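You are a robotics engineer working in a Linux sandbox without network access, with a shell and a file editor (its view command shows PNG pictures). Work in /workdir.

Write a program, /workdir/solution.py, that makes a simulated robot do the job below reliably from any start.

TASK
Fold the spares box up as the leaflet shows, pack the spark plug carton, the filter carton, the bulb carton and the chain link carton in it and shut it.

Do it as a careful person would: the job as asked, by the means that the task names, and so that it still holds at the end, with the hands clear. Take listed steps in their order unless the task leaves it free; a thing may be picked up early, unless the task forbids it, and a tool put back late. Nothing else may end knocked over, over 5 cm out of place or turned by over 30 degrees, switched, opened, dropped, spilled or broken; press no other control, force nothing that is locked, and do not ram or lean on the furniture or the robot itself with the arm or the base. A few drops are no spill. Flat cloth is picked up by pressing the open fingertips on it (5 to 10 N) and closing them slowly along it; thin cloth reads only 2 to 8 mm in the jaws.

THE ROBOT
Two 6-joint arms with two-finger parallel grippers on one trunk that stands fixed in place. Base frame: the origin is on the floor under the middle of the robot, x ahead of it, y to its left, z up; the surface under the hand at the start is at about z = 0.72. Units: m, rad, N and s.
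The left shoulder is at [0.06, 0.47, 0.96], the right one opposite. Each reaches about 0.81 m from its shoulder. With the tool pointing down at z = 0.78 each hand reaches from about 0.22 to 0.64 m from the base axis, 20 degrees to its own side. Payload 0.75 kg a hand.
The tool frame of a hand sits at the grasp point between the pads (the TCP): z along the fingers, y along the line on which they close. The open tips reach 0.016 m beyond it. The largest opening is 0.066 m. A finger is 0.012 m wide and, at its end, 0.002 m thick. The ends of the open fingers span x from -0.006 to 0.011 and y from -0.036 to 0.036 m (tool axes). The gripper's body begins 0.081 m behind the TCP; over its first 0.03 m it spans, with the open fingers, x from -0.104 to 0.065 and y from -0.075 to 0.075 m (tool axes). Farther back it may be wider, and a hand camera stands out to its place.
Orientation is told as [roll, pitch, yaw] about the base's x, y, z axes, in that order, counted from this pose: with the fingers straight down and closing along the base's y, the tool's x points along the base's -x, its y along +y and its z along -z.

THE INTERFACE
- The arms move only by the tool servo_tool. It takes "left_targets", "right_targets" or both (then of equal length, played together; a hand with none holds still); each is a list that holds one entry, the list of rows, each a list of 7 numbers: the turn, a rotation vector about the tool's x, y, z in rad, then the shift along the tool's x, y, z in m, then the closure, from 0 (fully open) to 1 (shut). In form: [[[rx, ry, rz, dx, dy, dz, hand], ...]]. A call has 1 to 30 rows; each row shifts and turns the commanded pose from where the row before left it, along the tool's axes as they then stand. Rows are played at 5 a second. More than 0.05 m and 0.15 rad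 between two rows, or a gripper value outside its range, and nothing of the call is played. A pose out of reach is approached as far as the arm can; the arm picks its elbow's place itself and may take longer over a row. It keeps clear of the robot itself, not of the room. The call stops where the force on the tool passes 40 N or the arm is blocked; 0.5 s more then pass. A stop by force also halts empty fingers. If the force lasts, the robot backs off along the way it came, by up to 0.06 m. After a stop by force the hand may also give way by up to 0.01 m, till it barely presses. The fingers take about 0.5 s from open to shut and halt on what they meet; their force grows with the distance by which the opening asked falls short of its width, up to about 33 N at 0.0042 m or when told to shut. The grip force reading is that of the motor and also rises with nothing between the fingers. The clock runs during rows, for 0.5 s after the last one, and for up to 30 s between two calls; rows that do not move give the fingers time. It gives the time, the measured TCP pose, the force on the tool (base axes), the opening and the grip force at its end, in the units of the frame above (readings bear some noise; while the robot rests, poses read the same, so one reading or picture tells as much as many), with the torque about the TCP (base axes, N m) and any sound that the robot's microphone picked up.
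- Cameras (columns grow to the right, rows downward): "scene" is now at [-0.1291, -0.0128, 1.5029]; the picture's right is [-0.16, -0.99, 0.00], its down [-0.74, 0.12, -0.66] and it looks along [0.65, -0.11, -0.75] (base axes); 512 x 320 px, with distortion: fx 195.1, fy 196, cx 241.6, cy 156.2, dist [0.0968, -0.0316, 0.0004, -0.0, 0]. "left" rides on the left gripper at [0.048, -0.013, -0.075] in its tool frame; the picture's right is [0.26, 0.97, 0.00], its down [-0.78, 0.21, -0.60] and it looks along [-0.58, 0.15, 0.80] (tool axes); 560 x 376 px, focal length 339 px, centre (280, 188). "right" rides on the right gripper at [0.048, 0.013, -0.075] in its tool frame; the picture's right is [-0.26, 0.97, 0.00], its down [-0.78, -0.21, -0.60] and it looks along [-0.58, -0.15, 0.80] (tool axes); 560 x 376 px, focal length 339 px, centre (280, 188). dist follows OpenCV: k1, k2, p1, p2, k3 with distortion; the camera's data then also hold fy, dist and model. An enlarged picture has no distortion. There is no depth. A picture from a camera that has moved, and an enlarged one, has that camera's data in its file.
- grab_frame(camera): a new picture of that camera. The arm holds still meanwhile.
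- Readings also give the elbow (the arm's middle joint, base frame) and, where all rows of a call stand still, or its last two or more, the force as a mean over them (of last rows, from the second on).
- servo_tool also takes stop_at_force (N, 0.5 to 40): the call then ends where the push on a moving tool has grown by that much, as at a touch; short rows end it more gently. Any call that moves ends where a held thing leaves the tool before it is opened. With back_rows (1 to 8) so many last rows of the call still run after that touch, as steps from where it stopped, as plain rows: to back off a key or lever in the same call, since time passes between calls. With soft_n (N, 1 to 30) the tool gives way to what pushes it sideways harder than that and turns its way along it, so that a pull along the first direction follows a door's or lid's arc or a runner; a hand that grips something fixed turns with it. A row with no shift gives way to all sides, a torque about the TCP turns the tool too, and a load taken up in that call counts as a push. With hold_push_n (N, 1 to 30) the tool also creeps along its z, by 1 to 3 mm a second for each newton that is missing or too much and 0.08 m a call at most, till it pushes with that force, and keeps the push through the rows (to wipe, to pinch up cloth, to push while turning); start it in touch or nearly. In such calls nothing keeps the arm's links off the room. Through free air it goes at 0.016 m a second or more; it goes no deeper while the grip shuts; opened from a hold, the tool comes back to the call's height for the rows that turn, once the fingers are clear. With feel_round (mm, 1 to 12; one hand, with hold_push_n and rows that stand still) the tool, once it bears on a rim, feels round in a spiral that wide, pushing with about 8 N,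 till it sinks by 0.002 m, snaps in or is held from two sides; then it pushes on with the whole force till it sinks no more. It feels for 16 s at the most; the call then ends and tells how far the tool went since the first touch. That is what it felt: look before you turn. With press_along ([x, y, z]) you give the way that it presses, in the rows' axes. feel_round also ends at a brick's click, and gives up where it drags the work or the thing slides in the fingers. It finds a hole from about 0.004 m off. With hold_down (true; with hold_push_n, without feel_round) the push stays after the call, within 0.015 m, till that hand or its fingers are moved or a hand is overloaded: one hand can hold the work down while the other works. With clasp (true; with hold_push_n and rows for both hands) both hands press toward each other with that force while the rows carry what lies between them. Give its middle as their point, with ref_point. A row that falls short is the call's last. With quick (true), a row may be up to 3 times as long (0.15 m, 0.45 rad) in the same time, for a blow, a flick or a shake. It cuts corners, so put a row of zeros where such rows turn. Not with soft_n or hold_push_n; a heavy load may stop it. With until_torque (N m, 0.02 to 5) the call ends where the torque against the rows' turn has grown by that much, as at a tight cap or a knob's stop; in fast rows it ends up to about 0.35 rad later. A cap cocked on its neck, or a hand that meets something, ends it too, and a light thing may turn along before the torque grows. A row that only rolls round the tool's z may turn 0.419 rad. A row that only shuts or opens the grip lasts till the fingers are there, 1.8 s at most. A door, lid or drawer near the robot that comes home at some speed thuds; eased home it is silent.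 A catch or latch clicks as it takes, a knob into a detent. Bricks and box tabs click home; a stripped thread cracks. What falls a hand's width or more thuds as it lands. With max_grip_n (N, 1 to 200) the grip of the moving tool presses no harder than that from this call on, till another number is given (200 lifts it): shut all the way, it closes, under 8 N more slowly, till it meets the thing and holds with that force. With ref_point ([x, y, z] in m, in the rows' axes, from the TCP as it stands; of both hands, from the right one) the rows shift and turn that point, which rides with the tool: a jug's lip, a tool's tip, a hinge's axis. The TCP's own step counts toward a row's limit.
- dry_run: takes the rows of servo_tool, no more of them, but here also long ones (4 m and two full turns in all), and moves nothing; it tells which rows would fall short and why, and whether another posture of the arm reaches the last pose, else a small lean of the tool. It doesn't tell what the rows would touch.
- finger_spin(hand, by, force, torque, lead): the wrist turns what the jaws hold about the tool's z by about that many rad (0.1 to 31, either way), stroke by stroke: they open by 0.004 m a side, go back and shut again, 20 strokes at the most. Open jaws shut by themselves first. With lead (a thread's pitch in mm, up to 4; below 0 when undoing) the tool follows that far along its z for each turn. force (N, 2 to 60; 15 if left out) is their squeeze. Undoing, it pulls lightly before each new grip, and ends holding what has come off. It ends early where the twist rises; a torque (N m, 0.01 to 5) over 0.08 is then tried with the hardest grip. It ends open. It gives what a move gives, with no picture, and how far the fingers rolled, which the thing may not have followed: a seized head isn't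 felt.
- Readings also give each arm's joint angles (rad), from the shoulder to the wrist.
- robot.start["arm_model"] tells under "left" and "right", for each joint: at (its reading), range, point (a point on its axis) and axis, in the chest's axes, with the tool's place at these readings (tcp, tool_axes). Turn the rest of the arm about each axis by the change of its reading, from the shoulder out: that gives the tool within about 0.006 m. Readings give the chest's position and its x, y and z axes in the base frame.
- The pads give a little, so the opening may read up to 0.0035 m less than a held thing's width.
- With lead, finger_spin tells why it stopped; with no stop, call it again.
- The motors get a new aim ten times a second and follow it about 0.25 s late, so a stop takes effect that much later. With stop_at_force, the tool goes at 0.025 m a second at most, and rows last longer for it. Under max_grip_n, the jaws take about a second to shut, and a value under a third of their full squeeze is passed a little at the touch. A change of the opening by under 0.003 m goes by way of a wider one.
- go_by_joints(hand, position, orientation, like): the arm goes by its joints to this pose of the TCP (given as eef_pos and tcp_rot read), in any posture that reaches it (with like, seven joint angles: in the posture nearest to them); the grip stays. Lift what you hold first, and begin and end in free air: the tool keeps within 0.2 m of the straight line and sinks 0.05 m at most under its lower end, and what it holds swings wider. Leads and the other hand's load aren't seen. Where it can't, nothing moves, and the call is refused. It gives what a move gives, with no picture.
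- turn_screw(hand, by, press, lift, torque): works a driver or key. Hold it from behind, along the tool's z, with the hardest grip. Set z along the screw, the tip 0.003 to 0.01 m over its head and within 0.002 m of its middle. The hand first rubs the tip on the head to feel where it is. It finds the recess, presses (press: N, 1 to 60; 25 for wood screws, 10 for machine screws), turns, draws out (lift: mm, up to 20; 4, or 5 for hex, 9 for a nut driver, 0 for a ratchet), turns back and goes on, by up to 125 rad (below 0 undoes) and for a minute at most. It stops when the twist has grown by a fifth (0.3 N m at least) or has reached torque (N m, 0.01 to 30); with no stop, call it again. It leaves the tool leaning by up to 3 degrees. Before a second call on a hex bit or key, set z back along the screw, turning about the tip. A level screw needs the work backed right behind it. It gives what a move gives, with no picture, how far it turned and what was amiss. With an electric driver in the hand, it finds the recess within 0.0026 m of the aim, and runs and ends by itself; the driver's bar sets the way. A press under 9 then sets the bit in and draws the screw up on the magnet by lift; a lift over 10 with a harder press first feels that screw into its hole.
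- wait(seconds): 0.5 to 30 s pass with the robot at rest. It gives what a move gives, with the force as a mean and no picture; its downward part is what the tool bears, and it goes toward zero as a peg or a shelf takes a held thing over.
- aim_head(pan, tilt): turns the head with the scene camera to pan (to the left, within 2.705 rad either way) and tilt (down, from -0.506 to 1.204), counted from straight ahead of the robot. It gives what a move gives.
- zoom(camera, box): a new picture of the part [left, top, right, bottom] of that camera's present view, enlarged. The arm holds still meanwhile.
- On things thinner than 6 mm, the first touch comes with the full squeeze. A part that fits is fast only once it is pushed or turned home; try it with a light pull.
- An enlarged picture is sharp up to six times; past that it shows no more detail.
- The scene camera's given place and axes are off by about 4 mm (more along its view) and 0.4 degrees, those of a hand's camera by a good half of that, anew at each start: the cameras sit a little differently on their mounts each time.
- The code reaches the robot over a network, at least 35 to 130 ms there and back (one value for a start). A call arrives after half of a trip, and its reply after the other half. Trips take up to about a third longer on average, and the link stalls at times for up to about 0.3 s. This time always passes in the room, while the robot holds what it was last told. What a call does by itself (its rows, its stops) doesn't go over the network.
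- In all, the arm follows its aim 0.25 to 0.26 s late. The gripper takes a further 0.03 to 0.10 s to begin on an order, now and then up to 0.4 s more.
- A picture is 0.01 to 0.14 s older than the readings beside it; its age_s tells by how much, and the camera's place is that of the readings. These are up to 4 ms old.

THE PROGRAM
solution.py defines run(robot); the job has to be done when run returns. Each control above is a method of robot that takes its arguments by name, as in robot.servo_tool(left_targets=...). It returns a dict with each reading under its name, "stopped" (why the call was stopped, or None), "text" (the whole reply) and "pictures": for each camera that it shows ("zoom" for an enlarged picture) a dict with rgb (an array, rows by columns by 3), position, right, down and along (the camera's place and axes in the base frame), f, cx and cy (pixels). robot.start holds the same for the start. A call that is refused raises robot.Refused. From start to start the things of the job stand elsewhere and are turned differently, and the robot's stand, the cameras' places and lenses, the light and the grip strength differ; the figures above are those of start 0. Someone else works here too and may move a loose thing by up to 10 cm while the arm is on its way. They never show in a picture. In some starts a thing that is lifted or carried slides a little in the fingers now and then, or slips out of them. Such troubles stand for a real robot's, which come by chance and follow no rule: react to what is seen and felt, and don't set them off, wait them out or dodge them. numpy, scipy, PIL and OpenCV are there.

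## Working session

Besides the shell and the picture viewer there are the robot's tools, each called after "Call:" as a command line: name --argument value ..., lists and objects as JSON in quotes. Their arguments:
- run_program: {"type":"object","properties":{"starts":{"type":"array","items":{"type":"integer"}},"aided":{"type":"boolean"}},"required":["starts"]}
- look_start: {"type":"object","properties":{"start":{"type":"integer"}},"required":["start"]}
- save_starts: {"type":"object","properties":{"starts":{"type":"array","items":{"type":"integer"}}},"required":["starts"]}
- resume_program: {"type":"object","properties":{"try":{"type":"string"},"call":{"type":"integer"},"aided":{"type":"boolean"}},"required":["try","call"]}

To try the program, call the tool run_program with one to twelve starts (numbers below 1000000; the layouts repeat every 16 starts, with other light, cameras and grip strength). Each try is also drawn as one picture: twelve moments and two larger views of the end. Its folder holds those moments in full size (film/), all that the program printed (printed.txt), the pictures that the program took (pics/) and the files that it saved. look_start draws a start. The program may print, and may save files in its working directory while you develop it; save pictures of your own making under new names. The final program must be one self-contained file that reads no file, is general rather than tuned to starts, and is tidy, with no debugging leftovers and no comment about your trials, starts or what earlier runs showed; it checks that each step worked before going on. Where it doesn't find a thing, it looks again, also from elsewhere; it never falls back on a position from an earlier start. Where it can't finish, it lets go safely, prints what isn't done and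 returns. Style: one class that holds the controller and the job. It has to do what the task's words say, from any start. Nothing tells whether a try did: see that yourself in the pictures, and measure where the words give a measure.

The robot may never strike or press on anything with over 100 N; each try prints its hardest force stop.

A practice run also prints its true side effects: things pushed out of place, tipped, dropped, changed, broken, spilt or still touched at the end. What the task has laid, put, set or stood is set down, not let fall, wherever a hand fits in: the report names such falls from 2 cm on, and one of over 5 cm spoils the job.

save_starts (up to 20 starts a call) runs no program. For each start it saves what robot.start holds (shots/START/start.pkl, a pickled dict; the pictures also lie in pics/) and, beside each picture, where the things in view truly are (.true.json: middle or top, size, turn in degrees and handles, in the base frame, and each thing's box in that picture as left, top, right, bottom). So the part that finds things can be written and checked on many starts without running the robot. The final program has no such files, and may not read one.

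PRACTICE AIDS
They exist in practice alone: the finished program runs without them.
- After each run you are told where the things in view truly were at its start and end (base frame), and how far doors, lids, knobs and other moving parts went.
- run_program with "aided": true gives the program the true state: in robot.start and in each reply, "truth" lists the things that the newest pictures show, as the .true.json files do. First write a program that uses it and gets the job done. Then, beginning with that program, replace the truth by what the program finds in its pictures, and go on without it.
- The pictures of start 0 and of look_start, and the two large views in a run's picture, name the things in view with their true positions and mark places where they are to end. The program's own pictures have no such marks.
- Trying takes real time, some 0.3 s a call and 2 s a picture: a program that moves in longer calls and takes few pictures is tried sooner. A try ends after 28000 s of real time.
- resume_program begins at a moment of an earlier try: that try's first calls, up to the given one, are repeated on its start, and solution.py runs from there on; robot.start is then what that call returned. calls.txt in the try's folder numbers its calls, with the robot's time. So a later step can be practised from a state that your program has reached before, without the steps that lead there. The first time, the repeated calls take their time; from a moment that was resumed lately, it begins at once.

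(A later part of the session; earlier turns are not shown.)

```bash
cd /workdir && wc -l src/*.py
```

```text
   400 src/a_geom.py
   151 src/b_motion.py
   222 src/c_vision.py
   256 src/common.py
   119 src/d_plan.py
    89 src/dev.py
   154 src/e_moves.py
     2 src/exp.py
   165 src/f_job.py
   107 src/g_pack.py
    62 src/kin.py
  1318 src/lib.py
     1 src/state.py
  3046 total
```

```bash
cd /workdir && cat src/a_geom.py src/b_motion.py
```

```text
"""Fold the spares box, pack the four cartons in it and shut it.

Lengths are in mm, forces in N. Joint angles are in rad, all other angles in degrees.
The box frame lies on the bench under the middle of the box's floor: y runs toward the lid.
"""
import re
import time
from collections import namedtuple
from functools import partial
from itertools import product

import cv2
import numpy as np
from scipy.spatial import cKDTree
from scipy.spatial.transform import Rotation

ARMS = ('left', 'right')
BENCH_Z = 720.0
BENCH = np.array([1030.0, 400])
LEAFLET = np.array([420.0, 193, 265])
CARD = 2.8
OPEN = 66.0
ONE_CARD, DOUBLE_WALL = (1, 6), (6, 12)  # what the jaws read when they hold these
SETTING = 10  # seconds for which a crease is held

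# For each carton: its size, its colour as log(red / green) and log(blue / green), and its place in the box.
CARTONS = {'filter': ((60, 32, 22), (-0.6, 0.48), (-46, 2)),
           'spark plug': ((85, 24, 22), (0.12, -1.15), (49, 8)),
           'bulb': ((45, 28, 20), (1.1, -0.1), (3, 33)),
           'chain link': ((40, 30, 18), (-0.7, -0.5), (3, -17))}
WOOD_COLOUR = np.array([0.2, -0.24])

SHOULDER = {'left': np.array([60.0, 470, 960]), 'right': np.array([60.0, -470, 960])}
UPPER_ARM, UPPER_ARM_SKEW, FOREARM, HAND = 305.85, 0.19595, 300.0, 199.7
HOME = {'left': np.array([330.0, 400, 1000]), 'right': np.array([330.0, -580, 1020])}
TIP = np.array([2.5, 0, 16])
SIGHT = {'left': np.array([-0.46, 0.13, 0.88]), 'right': np.array([-0.46, -0.13, 0.88])}
LIMITS = np.array([[-3.05, -1.81, 0.25, -3.05, -1.83, -3.05], [3.05, 1.22, 3.1, 3.05, 2.19, 3.05]])
EASY = np.array([[-3.0, -1.8, 0.45, -2.2, 0.27, -3.0], [3.0, 1.2, 2.9, 2.2, 2.1, 3.0]])
DEAD_BAND = np.array([3.1, 10.6, 6.8, 1.0, 2.0, 5.9]) / 1000
STIFFNESS = np.array([70, 440, 380, 60, 60, 20]) * 1000.0

BODY = np.array([[(-300, -1, 785), (165, 600, 833)], [(-100, 390, 800), (140, 550, 1010)]])

Goal = namedtuple('Goal', 'pose opening wrench', defaults=(OPEN, np.zeros(6)))
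Stroke = namedtuple('Stroke', 'goals speed rest hold width arm', defaults=(100, 0, 0, None, 'right'))
View = namedtuple('View', 'camera rgb f centre joints place')
Carton = namedtuple('Carton', 'frame size')
Task = namedtuple('Task', 'name ways outcome focus rests')
Panel = namedtuple('Panel', 'parent hinge outward outline')


def sin(degrees):
    return np.sin(np.radians(degrees))


def cos(degrees):
    return np.cos(np.radians(degrees))


def bearing(v):
    return np.degrees(np.arctan2(v[1], v[0]))


def unit(v):
    v = np.asarray(v, float)
    return v / np.linalg.norm(v, axis=-1, keepdims=True)


def turn(vector):
    """Rotation matrix of a rotation vector in rad."""
    return cv2.Rodrigues(np.asarray(vector, float))[0]


def turn_y(angle):
    return turn([0, angle, 0])


def turn_z(angle):
    return turn([0, 0, angle])


def about(axis, degrees):
    return turn(unit(axis) * np.radians(degrees))


def pose(position, axes):
    result = np.eye(4)
    result[:3, :3], result[:3, 3] = axes, position
    return result


def carry(frames, points):
    """Points carried by a frame, or by each of a row of frames."""
    origins = frames[:3, 3] if frames.ndim == 2 else frames[:, None, :3, 3]
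    return np.asarray(points, float) @ np.swapaxes(frames[..., :3, :3], -1, -2) + origins


def seen_from(frame, points):
    return (points - frame[:3, 3]) @ frame[:3, :3]


def standing(places):
    """The frames of things that stand on the bench at x, y, yaw."""
    places = np.asarray(places, float)
    frames = np.zeros(places.shape[:-1] + (4, 4)) + pose([0, 0, BENCH_Z], np.eye(3))
    frames[..., 0, 0] = frames[..., 1, 1] = cos(places[..., 2])
    frames[..., 0, 1], frames[..., 1, 0] = -sin(places[..., 2]), sin(places[..., 2])
    frames[..., :2, 3] = places[..., :2]
    return frames


def grid(*ranges):
    return np.stack(np.meshgrid(*ranges, indexing='ij'), -1).reshape(-1, len(ranges)).astype(float)


def corners(size):
    return size * grid([-0.5, 0.5], [-0.5, 0.5], [0, 1])


def shifted(x, y, z):
    return pose([x, y, z], np.eye(3))


def search(score, guess, spans, count, rounds=3):
    """The best values within `spans` of a guess and their score, by ever finer grids."""
    spans = np.array(spans, float)
    for _ in range(rounds):
        trials = guess + spans * grid(*[np.linspace(-1, 1, 2 * count + 1)] * len(spans))
        scores = np.concatenate([score(part) for part in np.array_split(trials, 1 + len(trials) // 2000)])
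        guess, spans, count = trials[scores.argmax()], spans * 1.3 / count, 4
    return guess, scores.max()


def step_between(a, b):
    """Rotation vector and shift, in the axes of pose a, that lead to pose b."""
    step = np.linalg.inv(a) @ b
    return Rotation.from_matrix(step[:3, :3]).as_rotvec(), step[:3, 3]


def hand_axes(closing, toward=0.0, lean=0.0):
    """Axes of a hand whose y has the bearing `closing`, then leant toward a bearing."""
    upright = about([0, 0, 1], closing - 90) @ np.diag([-1.0, 1, -1])
    return about([-sin(toward), cos(toward), 0], lean) @ upright


def arm_chain(arm, q):
    """A point on and the axis of each joint, and the pose of the point between the fingertips."""
    waist = turn_z(q[0])
    elbow = SHOULDER[arm] + (waist @ turn_y(q[1] + UPPER_ARM_SKEW))[:, 2] * UPPER_ARM
    forearm = waist @ turn_y(q[1] + q[2]) @ turn_z(q[3])
    wrist = elbow + forearm[:, 2] * FOREARM
    hand = forearm @ turn_y(q[4]) @ turn_z(q[5])
    points = np.array([SHOULDER[arm], SHOULDER[arm], elbow, wrist, wrist, wrist])
    axes = np.array([waist[:, 2], waist[:, 1], waist[:, 1], forearm[:, 2], forearm[:, 1], hand[:, 2]])
    return points, axes, pose(wrist + hand @ (TIP + [0, 0, HAND]), hand)


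def tip_pose(arm, q):
    return arm_chain(arm, q)[2]


def tcp_pose(arm, q):
    return tip_pose(arm, q) @ pose(-TIP, np.eye(3))


def jacobian(arm, q):
    points, axes, tip = arm_chain(arm, q)
    return np.vstack([np.cross(axes, tip[:3, 3] - points).T, axes.T])


def sag(arm, q):
    """How far the arm's own weight pulls each joint from its command."""
    points, axes, tip = arm_chain(arm, q)
    hand = tip[:3, :3] @ [-17, 0, 100]
    forearm = hand + 2.26 * (points[3] - points[2])
    levers = np.array([hand, forearm + 2.81 * (points[2] - points[1]), forearm, hand, hand, hand])
    return (axes * np.cross(levers, [0, 0, -1])).sum(1) * [0, 1.6, 1.6, 16, 5.9, 0] / 1e5


def solve_arm(arm, tips):
    """Joint angles for fingertip poses. Out of reach, the elbow comes out beyond its limit."""
    axes = tips[..., :3, :3]
    wrist = tips[..., :3, 3] - axes @ (TIP + [0, 0, HAND]) - SHOULDER[arm]
    bend = np.arccos(np.clip(((wrist ** 2).sum(-1) - UPPER_ARM ** 2 - FOREARM ** 2) / (2 * UPPER_ARM * FOREARM), -1, 1))
    waist = np.arctan2(wrist[..., 1], wrist[..., 0])
    pitch = (np.arctan2(np.hypot(wrist[..., 0], wrist[..., 1]), wrist[..., 2]) + bend
             - np.arctan2(FOREARM * np.sin(bend), UPPER_ARM + FOREARM * np.cos(bend)))
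    cos_waist, sin_waist, cos_pitch, sin_pitch = (f(a)[..., None] for a in (waist, pitch) for f in (np.cos, np.sin))
    out = cos_waist * axes[..., 0, :] + sin_waist * axes[..., 1, :]
    x = cos_pitch * out - sin_pitch * axes[..., 2, :]
    y = cos_waist * axes[..., 1, :] - sin_waist * axes[..., 0, :]
    z = sin_pitch * out + cos_pitch * axes[..., 2, :]
    return np.stack([waist, pitch - bend - UPPER_ARM_SKEW, bend + UPPER_ARM_SKEW, np.arctan2(y[..., 2], x[..., 2]),
                     np.arccos(np.clip(z[..., 2], -1, 1)), np.arctan2(z[..., 1], -z[..., 0])], -1)


def hand_points():
    """Points on the hand's surface, from between the fingertips, and how each moves with the opening."""
    def taper(first, last, count):
        return [(x, y, z) for z, x0, x1, y0, y1 in np.linspace(first, last, count)
                for x in np.linspace(x0, x1, 2 + int((x1 - x0) / 30)) for y in np.linspace(y0, y1, 2 + int((y1 - y0) / 30))]

    finger = np.array(taper((0, -5, 5, 0, 2), (-53, -24, 16, 0, 24), 7) + taper((-68, -29, 24, 0, 26), (-89, -26, 22, 0, 26), 2))
    body = (taper((-89, -24, 18, -75, 75), (-119, -24, 18, -75, 75), 3) + taper((-88, 20, 62, -25, 25), (-115, 20, 62, -25, 25), 2)
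            + taper((-113, -114, -30, -25, 25), (-152, -110, -30, -25, 25), 3)
            + taper((-135, -30, 25, -32, 32), (-230, -24, 25, -30, 30), 5))
    points = np.vstack([finger, finger * [1, -1, 1], body])
    return points, np.outer(np.repeat([0.5, -0.5, 0], [len(finger), len(finger), len(body)]), [0, 1, 0])


HAND_POINTS, HAND_SPREAD = hand_points()


def hand_cloud(goal):
    return carry(goal.pose, HAND_POINTS + goal.opening * HAND_SPREAD)


def block_gap(points, low, high):
    """Distance of points from a block; below zero inside it."""
    beyond = np.maximum(low - points, points - high)
    return np.linalg.norm(np.maximum(beyond, 0), axis=-1) + np.minimum(beyond.max(-1), 0)


def body_gap(points):
    """Least distance of points from the robot's plate and shoulders."""
    folded = np.stack([points[..., 0], np.abs(points[..., 1]), points[..., 2]], -1)
    return np.min([block_gap(folded, low, high).min(-1) for low, high in BODY], 0)


def box_panels():
    """The blank's panels; each outline begins and ends on the panel's hinge."""
    def across(half):
        return half + [(-x, y) for x, y in reversed(half)]

    slot = [(29.5, -67.4), (29.5, -63.4), (65.5, -63.4), (65.5, -67.4)]
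    table = {
        'floor': (None, (0, 1), across([(86.6, -71.6), (86.6, 71.6)])),
        'front': ('floor', (0, -1), across([(87.6, -71.6), (87.6, -119.6)])),
        'rim': ('front', (0, -1), across([(83.6, -119.6), (83.6, -126.5)])),
        'inner': ('rim', (0, -1), across([(83.7, -126.5), (80.7, -172.7), (64, -172.7), (63.5, -175.7),
                                          (31.5, -175.7), (31, -172.7)])),
        'back': ('floor', (0, 1), across([(86.5, 71.6), (86.5, 119.6)])),
        'lid': ('back', (0, 1), across([(82.3, 119.6), (82.3, 252.5)])),
        'tuck': ('lid', (0, 1), across([(76.7, 252.5), (65.7, 291.2)]))}
    for s in (1, -1):
        halves = {
            'side': ('floor', (s, 0), [(86.6, -68.4), (134.2, -68.4), (134.2, 68.4), (86.6, 68.4)]),
            'front ear': (('side', s), (0, -1), [(89.3, -68.4), (89.3, -128.6), (122.3, -128.6),
                                                 (132.3, -109), (132.3, -68.4)]),
            'back ear': (('side', s), (0, 1), [(89.3, 68.4), (89.3, 123), (122.2, 123), (132.3, 103.2),
                                               (132.3, 68.4)]),
            'wing': ('lid', (s, 0), [(82.3, 125), (91, 127), (98.7, 132.4), (107.3, 142.5), (121.7, 168.3),
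                                     (121.7, 229.9), (82.3, 244.7)])}
        for name, (parent, outward, outline) in halves.items():
            table[name, s] = (parent, outward, [(s * x, y) for x, y in outline])
    panels = {}
    for name, (parent, outward, outline) in table.items():
        outline = np.array([(x, y, CARD / 2) for x, y in outline])
        panels[name] = Panel(parent, outline[0], np.array([*outward, 0.0]), outline)
    return panels, [np.array([(s * x, y, CARD / 2) for x, y in slot]) for s in (1, -1)]


PANELS, SLOTS = box_panels()
NAMES = list(PANELS)
FLOOR_RESTS = [(x, y, 0) for x in (-60, 60) for y in (-55, 55)]
LID_RESTS = [(-70, 240, 0), (70, 240, 0)]

# Layout of the estimate: the box's x, y and yaw, its hinges, the joints' offsets, the cameras' mounts.
PLACE = slice(0, 3)
HINGE = {name: 2 + k for k, name in enumerate(NAMES) if k}
OFFSETS = {'left': slice(17, 23), 'right': slice(23, 29)}
MOUNT = {'left': slice(29, 35), 'right': slice(35, 41), 'scene': slice(41, 47)}
ESTIMATE_SIZE = 47


def box_frame(estimate):
    return standing(estimate[PLACE])


def hinged(name, angle):
    """The frame that folds a panel about its hinge."""
    panel = PANELS[name]
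    fold = about([panel.outward[1], -panel.outward[0], 0], angle)
    return pose(panel.hinge - fold @ panel.hinge, fold)


def crease(name, along=0.0):
    """A frame on a panel's hinge in the flat blank, with x pointing outward."""
    panel = PANELS[name]
    across = np.abs(panel.outward)
    return pose(panel.hinge * across + across[[1, 0, 2]] * along + [0, 0, CARD / 2],
                about([0, 0, 1], bearing(panel.outward)))


def panel_frames(estimate):
    """For each panel, the frame that carries it from the flat blank to where it is."""
    frames = {'floor': box_frame(estimate)}
    for name, index in HINGE.items():
        frames[name] = frames[PANELS[name].parent] @ hinged(name, estimate[index])
    return np.array(list(frames.values()))


def within(outline, points):
    """Which points lie, seen along z, inside an outline."""
    a, b = outline[:, None, :2], np.roll(outline, 1, 0)[:, None, :2]
    x, y = points[:, 0], points[:, 1]
    spans = (a[..., 1] > y) != (b[..., 1] > y)
    share = (y - a[..., 1]) / np.where(spans, b[..., 1] - a[..., 1], 1)
    return (spans & (x < a[..., 0] + share * (b[..., 0] - a[..., 0]))).sum(0) % 2 == 1


def edge_marks():
    """Points along the panels' edges: owner, place, outward normal, and the panel beyond (-1: none)."""
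    marks = []
    loops = [(k, panel.outline) for k, panel in enumerate(PANELS.values())] + [(0, slot) for slot in SLOTS]
    for number, (owner, outline) in enumerate(loops):
        hole = number >= len(PANELS)
        for a, b in zip(outline, np.roll(outline, 1, 0)):
            length = np.linalg.norm(b - a)
            normal = np.cross(unit(b - a), [0, 0, 1])
            if within(outline, np.array([(a + b) / 2 + 0.3 * normal]))[0] != hole:
                normal = -normal
            for along in np.linspace(3, length - 3, int(length / 4.5)) if length > 9 else []:
                point = a + along * unit(b - a)
                beyond = [k for k, panel in enumerate(PANELS.values())
                          if not hole and within(panel.outline, np.array([point + 0.5 * normal]))[0]]
                marks.append((owner, point, normal, beyond[0] if beyond else -1))
    return [np.array(column) for column in zip(*marks)]


MARK_OWNER, MARK_POINT, MARK_NORMAL, MARK_BEYOND = edge_marks()


def touch(point, axes, opening, finger=0.0, press=0.0):
    """A goal with the jaws' middle (finger 0) or one fingertip (1, -1) at a point, pressing down."""
    lever, force = finger * opening / 2 * axes[:, 1], np.array([0, 0, -press])
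    return Goal(pose(point - lever, axes), opening, np.r_[force, np.cross(lever, force)])


def astride(frame, point, lean, opening, finger=0.0, press=0.0):
    """A goal that closes across a crease, at (outward, up) from it, leaning inward; finger 1 is the outer one."""
    return touch(carry(frame, [point[0], 0, point[1]]), frame[:3, :3] @ hand_axes(0, 180, lean), opening, finger, press)


def arc(angle, radius, skin=0.0):
    """The point (outward, up) on a flap folded by an angle, `skin` toward its outer face."""
    return np.array([radius * cos(angle) + skin * sin(angle), radius * sin(angle) - skin * cos(angle)])


def placed(frame, goals, flip=0):
    """Goals carried by a frame, with the hand turned half round if flipped."""
    half_turn = pose([0, 0, 0], turn_z(np.pi * flip))
    return [Goal(frame @ goal.pose @ half_turn, goal.opening, (goal.wrench.reshape(2, 3) @ frame[:3, :3].T).ravel())
            for goal in goals]


def by_arm(strokes):
    return {arm: [goal for stroke in strokes if stroke.arm == arm for goal in stroke.goals]
            for arm in ARMS if any(stroke.arm == arm for stroke in strokes)}


def sprung(angle):
    """Where a crease comes to rest after it has been held at an angle."""
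    return 0.62 * angle - 4.3


def camera_pose(view, estimate):
    mount = estimate[MOUNT[view.camera]]
    error = pose(mount[3:], turn(mount[:3]))
    if view.camera == 'scene':
        return view.place @ error
    return tcp_pose(view.camera, view.joints[view.camera] + estimate[OFFSETS[view.camera]]) @ view.place @ error


def project(view, camera, points):
    local = (points - camera[:3, 3]) @ camera[:3, :3]
    return view.centre + view.f * local[..., :2] / np.maximum(local[..., 2:], 1.0)


def sample(image, pixels):
    """Colours at a 2D array of pixel places; NaN outside the picture."""
    pixels = pixels.astype(np.float32)
    return cv2.remap(image, pixels[..., 0], pixels[..., 1], cv2.INTER_LINEAR,
                     borderMode=cv2.BORDER_CONSTANT, borderValue=(np.nan,) * 4)


def largest_patch(mask):
    count, labels, stats, _ = cv2.connectedComponentsWithStats(mask.astype(np.uint8))
    return labels == 1 + stats[1:, cv2.CC_STAT_AREA].argmax() if count > 1 else mask > 0


def on_panels(frames, owners, points):
    return np.einsum('nij,nj->ni', frames[owners, :3, :3], points) + frames[owners, :3, 3]


class Trouble(Exception):
    """A step could not be done."""


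class BoxPacker:
    """Controls both arms and does the job."""

    def __init__(self, robot):
        self.robot = robot
        self.reply = robot.start
        self.scene = self.bench = self.leaflet = self.table_from = None
        self.cartons = {}
        self.clicks = 0
        self.jolted = dict.fromkeys(ARMS, False)
        self.estimate = np.zeros(ESTIMATE_SIZE)
        self.trend = {arm: np.zeros(6) for arm in ARMS}
        self.sent, self.goal, self.aim = {}, {}, {}
        for arm in ARMS:
            self.rebase(arm, OPEN)

    # ---- Arms ----

    def read_joints(self, arm):
        mirror = -1 if arm == 'left' else 1
        return np.array(self.reply[arm + '_joint angles'])[[0, 1, 3, 4, 5, 6]] * [mirror, 1, 1, mirror, 1, mirror]

    def read_tcp(self, arm):
        axes = Rotation.from_euler('xyz', self.reply[arm + '_tcp_rot']).as_matrix() @ hand_axes(90)
        return pose(1000 * np.array(self.reply[arm + '_eef_pos']), axes)

    def joints(self, arm):
        return self.read_joints(arm) + self.estimate[OFFSETS[arm]]

    def tip(self, arm):
        return tip_pose(arm, self.joints(arm))

    def opening(self, arm):
        return 1000 * self.reply[arm + '_opening']

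    def rebase(self, arm, opening):
        """Go on from the measured pose, as the robot does after a stop."""
        self.sent[arm] = tcp_pose(arm, self.read_joints(arm) - sag(arm, self.joints(arm)))
        self.aim[arm] = self.joints(arm)
        self.goal[arm] = Goal(self.tip(arm), opening, np.zeros(6))

    def swing(self, arm, tip):
        """Go to a pose in free air by joints."""
        tcp = tip @ pose(-TIP, np.eye(3))
        angles = Rotation.from_matrix(tcp[:3, :3] @ hand_axes(90)).as_euler('xyz')
        self.reply = self.robot.go_by_joints(hand=arm, position=(tcp[:3, 3] / 1000).tolist(),
                                             orientation=angles.tolist())
        self.rebase(arm, self.goal[arm].opening)
        self.sent[arm], self.jolted[arm] = tcp, False

    def spaced(self, paths, speed):
        """The goals of each row along the arms' paths, which keep step with each other."""
        rows = {arm: [self.goal[arm]] for arm in paths}
        for k in range(max(map(len, paths.values()))):
            legs = {arm: (rows[arm][-1], path[min(k, len(path) - 1)]) for arm, path in paths.items()}
            count = 1.0
            for a, b in legs.values():
                rotation, shift = step_between(a.pose, b.pose)
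                count = max(count, np.linalg.norm(shift) / (speed / 5), abs(b.opening - a.opening) / 25,
                            np.linalg.norm(rotation) / min(0.11, speed / 500),
                            np.linalg.norm(b.wrench[:3] - a.wrench[:3]) / 6)
            for arm, (a, b) in legs.items():
                rotation, shift = step_between(a.pose, b.pose)
                for s in np.linspace(0, 1, int(np.ceil(count - 1e-6)) + 1)[1:]:
                    rows[arm].append(Goal(a.pose @ pose(s * shift, turn(s * rotation)),
                                          a.opening + s * (b.opening - a.opening),
                                          a.wrench + s * (b.wrench - a.wrench)))
        return {arm: goals[1:] for arm, goals in rows.items()}

    def postures(self, arm, goals):
        q = solve_arm(arm, np.array([goal.pose for goal in goals]))
        if ((q < LIMITS[0]) | (q > LIMITS[1]) | (np.abs(np.diff([self.aim[arm], *q], axis=0)) > 1)).any():
            raise Trouble(f'the {arm} arm cannot reach {np.round(goals[-1].pose[:3, 3])}')
        return q

    def command(self, arm, goal, q):
        """The step to send for a goal, led by what friction, sag and the wanted push take from it."""
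        give = jacobian(arm, q).T / STIFFNESS[:, None]
        change = q - self.aim[arm] + 0.1 * give @ (goal.wrench - self.goal[arm].wrench)
        self.trend[arm] = np.clip(self.trend[arm] + change / 0.002, -1, 1)
        lead = DEAD_BAND * self.trend[arm] + give @ goal.wrench - sag(arm, q)
        before, self.sent[arm] = self.sent[arm], tcp_pose(arm, q - self.estimate[OFFSETS[arm]] + lead)
        self.goal[arm], self.aim[arm] = goal, q
        return step_between(before, self.sent[arm])

    def move(self, paths, speed=150.0, rest=0, **options):
        """Run arms along lists of goals; False if force or a block stopped it."""
        goals = {arm: path + path[-1:] * rest for arm, path in self.spaced(paths, speed).items()}
        postures = {arm: self.postures(arm, goals[arm]) for arm in goals}
        count, done = max(map(len, goals.values())), 0
        while done < count:
            rows, numbers = {arm: [] for arm in goals}, []
            while done < count and len(numbers) < 27:
                steps = {arm: self.command(arm, goals[arm][done], postures[arm][done]) for arm in goals}
                parts = 1 + int(max(max(np.linalg.norm(rotation) / 0.148, np.linalg.norm(shift) / 49)
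                                    for rotation, shift in steps.values()))
                for arm, (rotation, shift) in steps.items():
                    closure = np.clip(1 - goals[arm][done].opening / OPEN, 0, 1)
                    rows[arm] += [np.r_[rotation / parts, shift @ turn(rotation * n / parts) / (1000 * parts),
                                        closure].tolist() for n in range(parts)]
                done += 1
                numbers += [done] * parts
            self.servo(**{arm + '_targets': [rows[arm]] for arm in rows}, **options)
            if self.reply['stopped']:
                for arm in rows:
                    self.rebase(arm, self.goal[arm].opening)
                    self.jolted[arm] = True
                if 'left the tool' not in self.reply['stopped']:
                    return False
                row = re.search(r'row (\d+)', self.reply['stopped'])
                done = numbers[min(int(row.group(1)) if row else 99, len(numbers)) - 1] - 1
        return True

    def servo(self, **arguments):
        self.reply = self.robot.servo_tool(**arguments)
        self.clicks += self.reply['text'].count('click')

    def go(self, arm, *goals, **options):
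        return self.move({arm: list(goals)}, **options)

    def travel(self, arm, goal):
        """Go through free air with the joints turning evenly, arching over whatever is in the way."""
        first, last = self.aim[arm], solve_arm(arm, goal.pose)
        other, = set(ARMS) - {arm}
        things = cKDTree(np.vstack([carry(box_frame(self.estimate), self.box_points()), hand_cloud(self.goal[other])]))

        def route(lift, pull):
            arch = np.array([0, -lift - pull, pull, 0, 0, 0])
            count = 2 + int((np.abs(last - first) / [0.07, 0.07, 0.1, 0.1, 0.1, 0.11]).max() + (2 * lift + pull) / 0.08)
            return [goal._replace(pose=tip_pose(arm, first + s * (last - first) + np.sin(np.pi * s) * arch))
                    for s in np.linspace(0, 1, count)[1:]]

        def air(goals):
            points = np.vstack([hand_cloud(step) for step in [self.goal[arm]] + goals])
            return min(45, things.query(points)[0].min(), self.clearance(points), body_gap(points) - 10,
                       points[:, 2].min() - BENCH_Z)

        routes = [route(lift, pull) for pull in (0, 0.3) for lift in (0, 0.12, 0.25, 0.4)]
        return self.go(arm, *max(routes, key=lambda goals: air(goals) - 0.2 * len(goals)), speed=240)

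    def rise(self, arm, opening=None):
        """Let go of whatever the hand holds and take it up and away."""
        now = self.goal[arm].pose
        loose = Goal(pose([0, 0, 2], np.eye(3)) @ now, opening or min(OPEN, self.opening(arm) + 20))
        for back, up in ((20, 90), (60, 50), (90, 0), (40, 0), (0, 0)):
            try:
                return self.go(arm, loose, loose, loose, loose._replace(
                    pose=pose([0, 0, up], np.eye(3)) @ now @ pose([0, 0, -back], np.eye(3))), speed=90)
            except Trouble:
                continue
```

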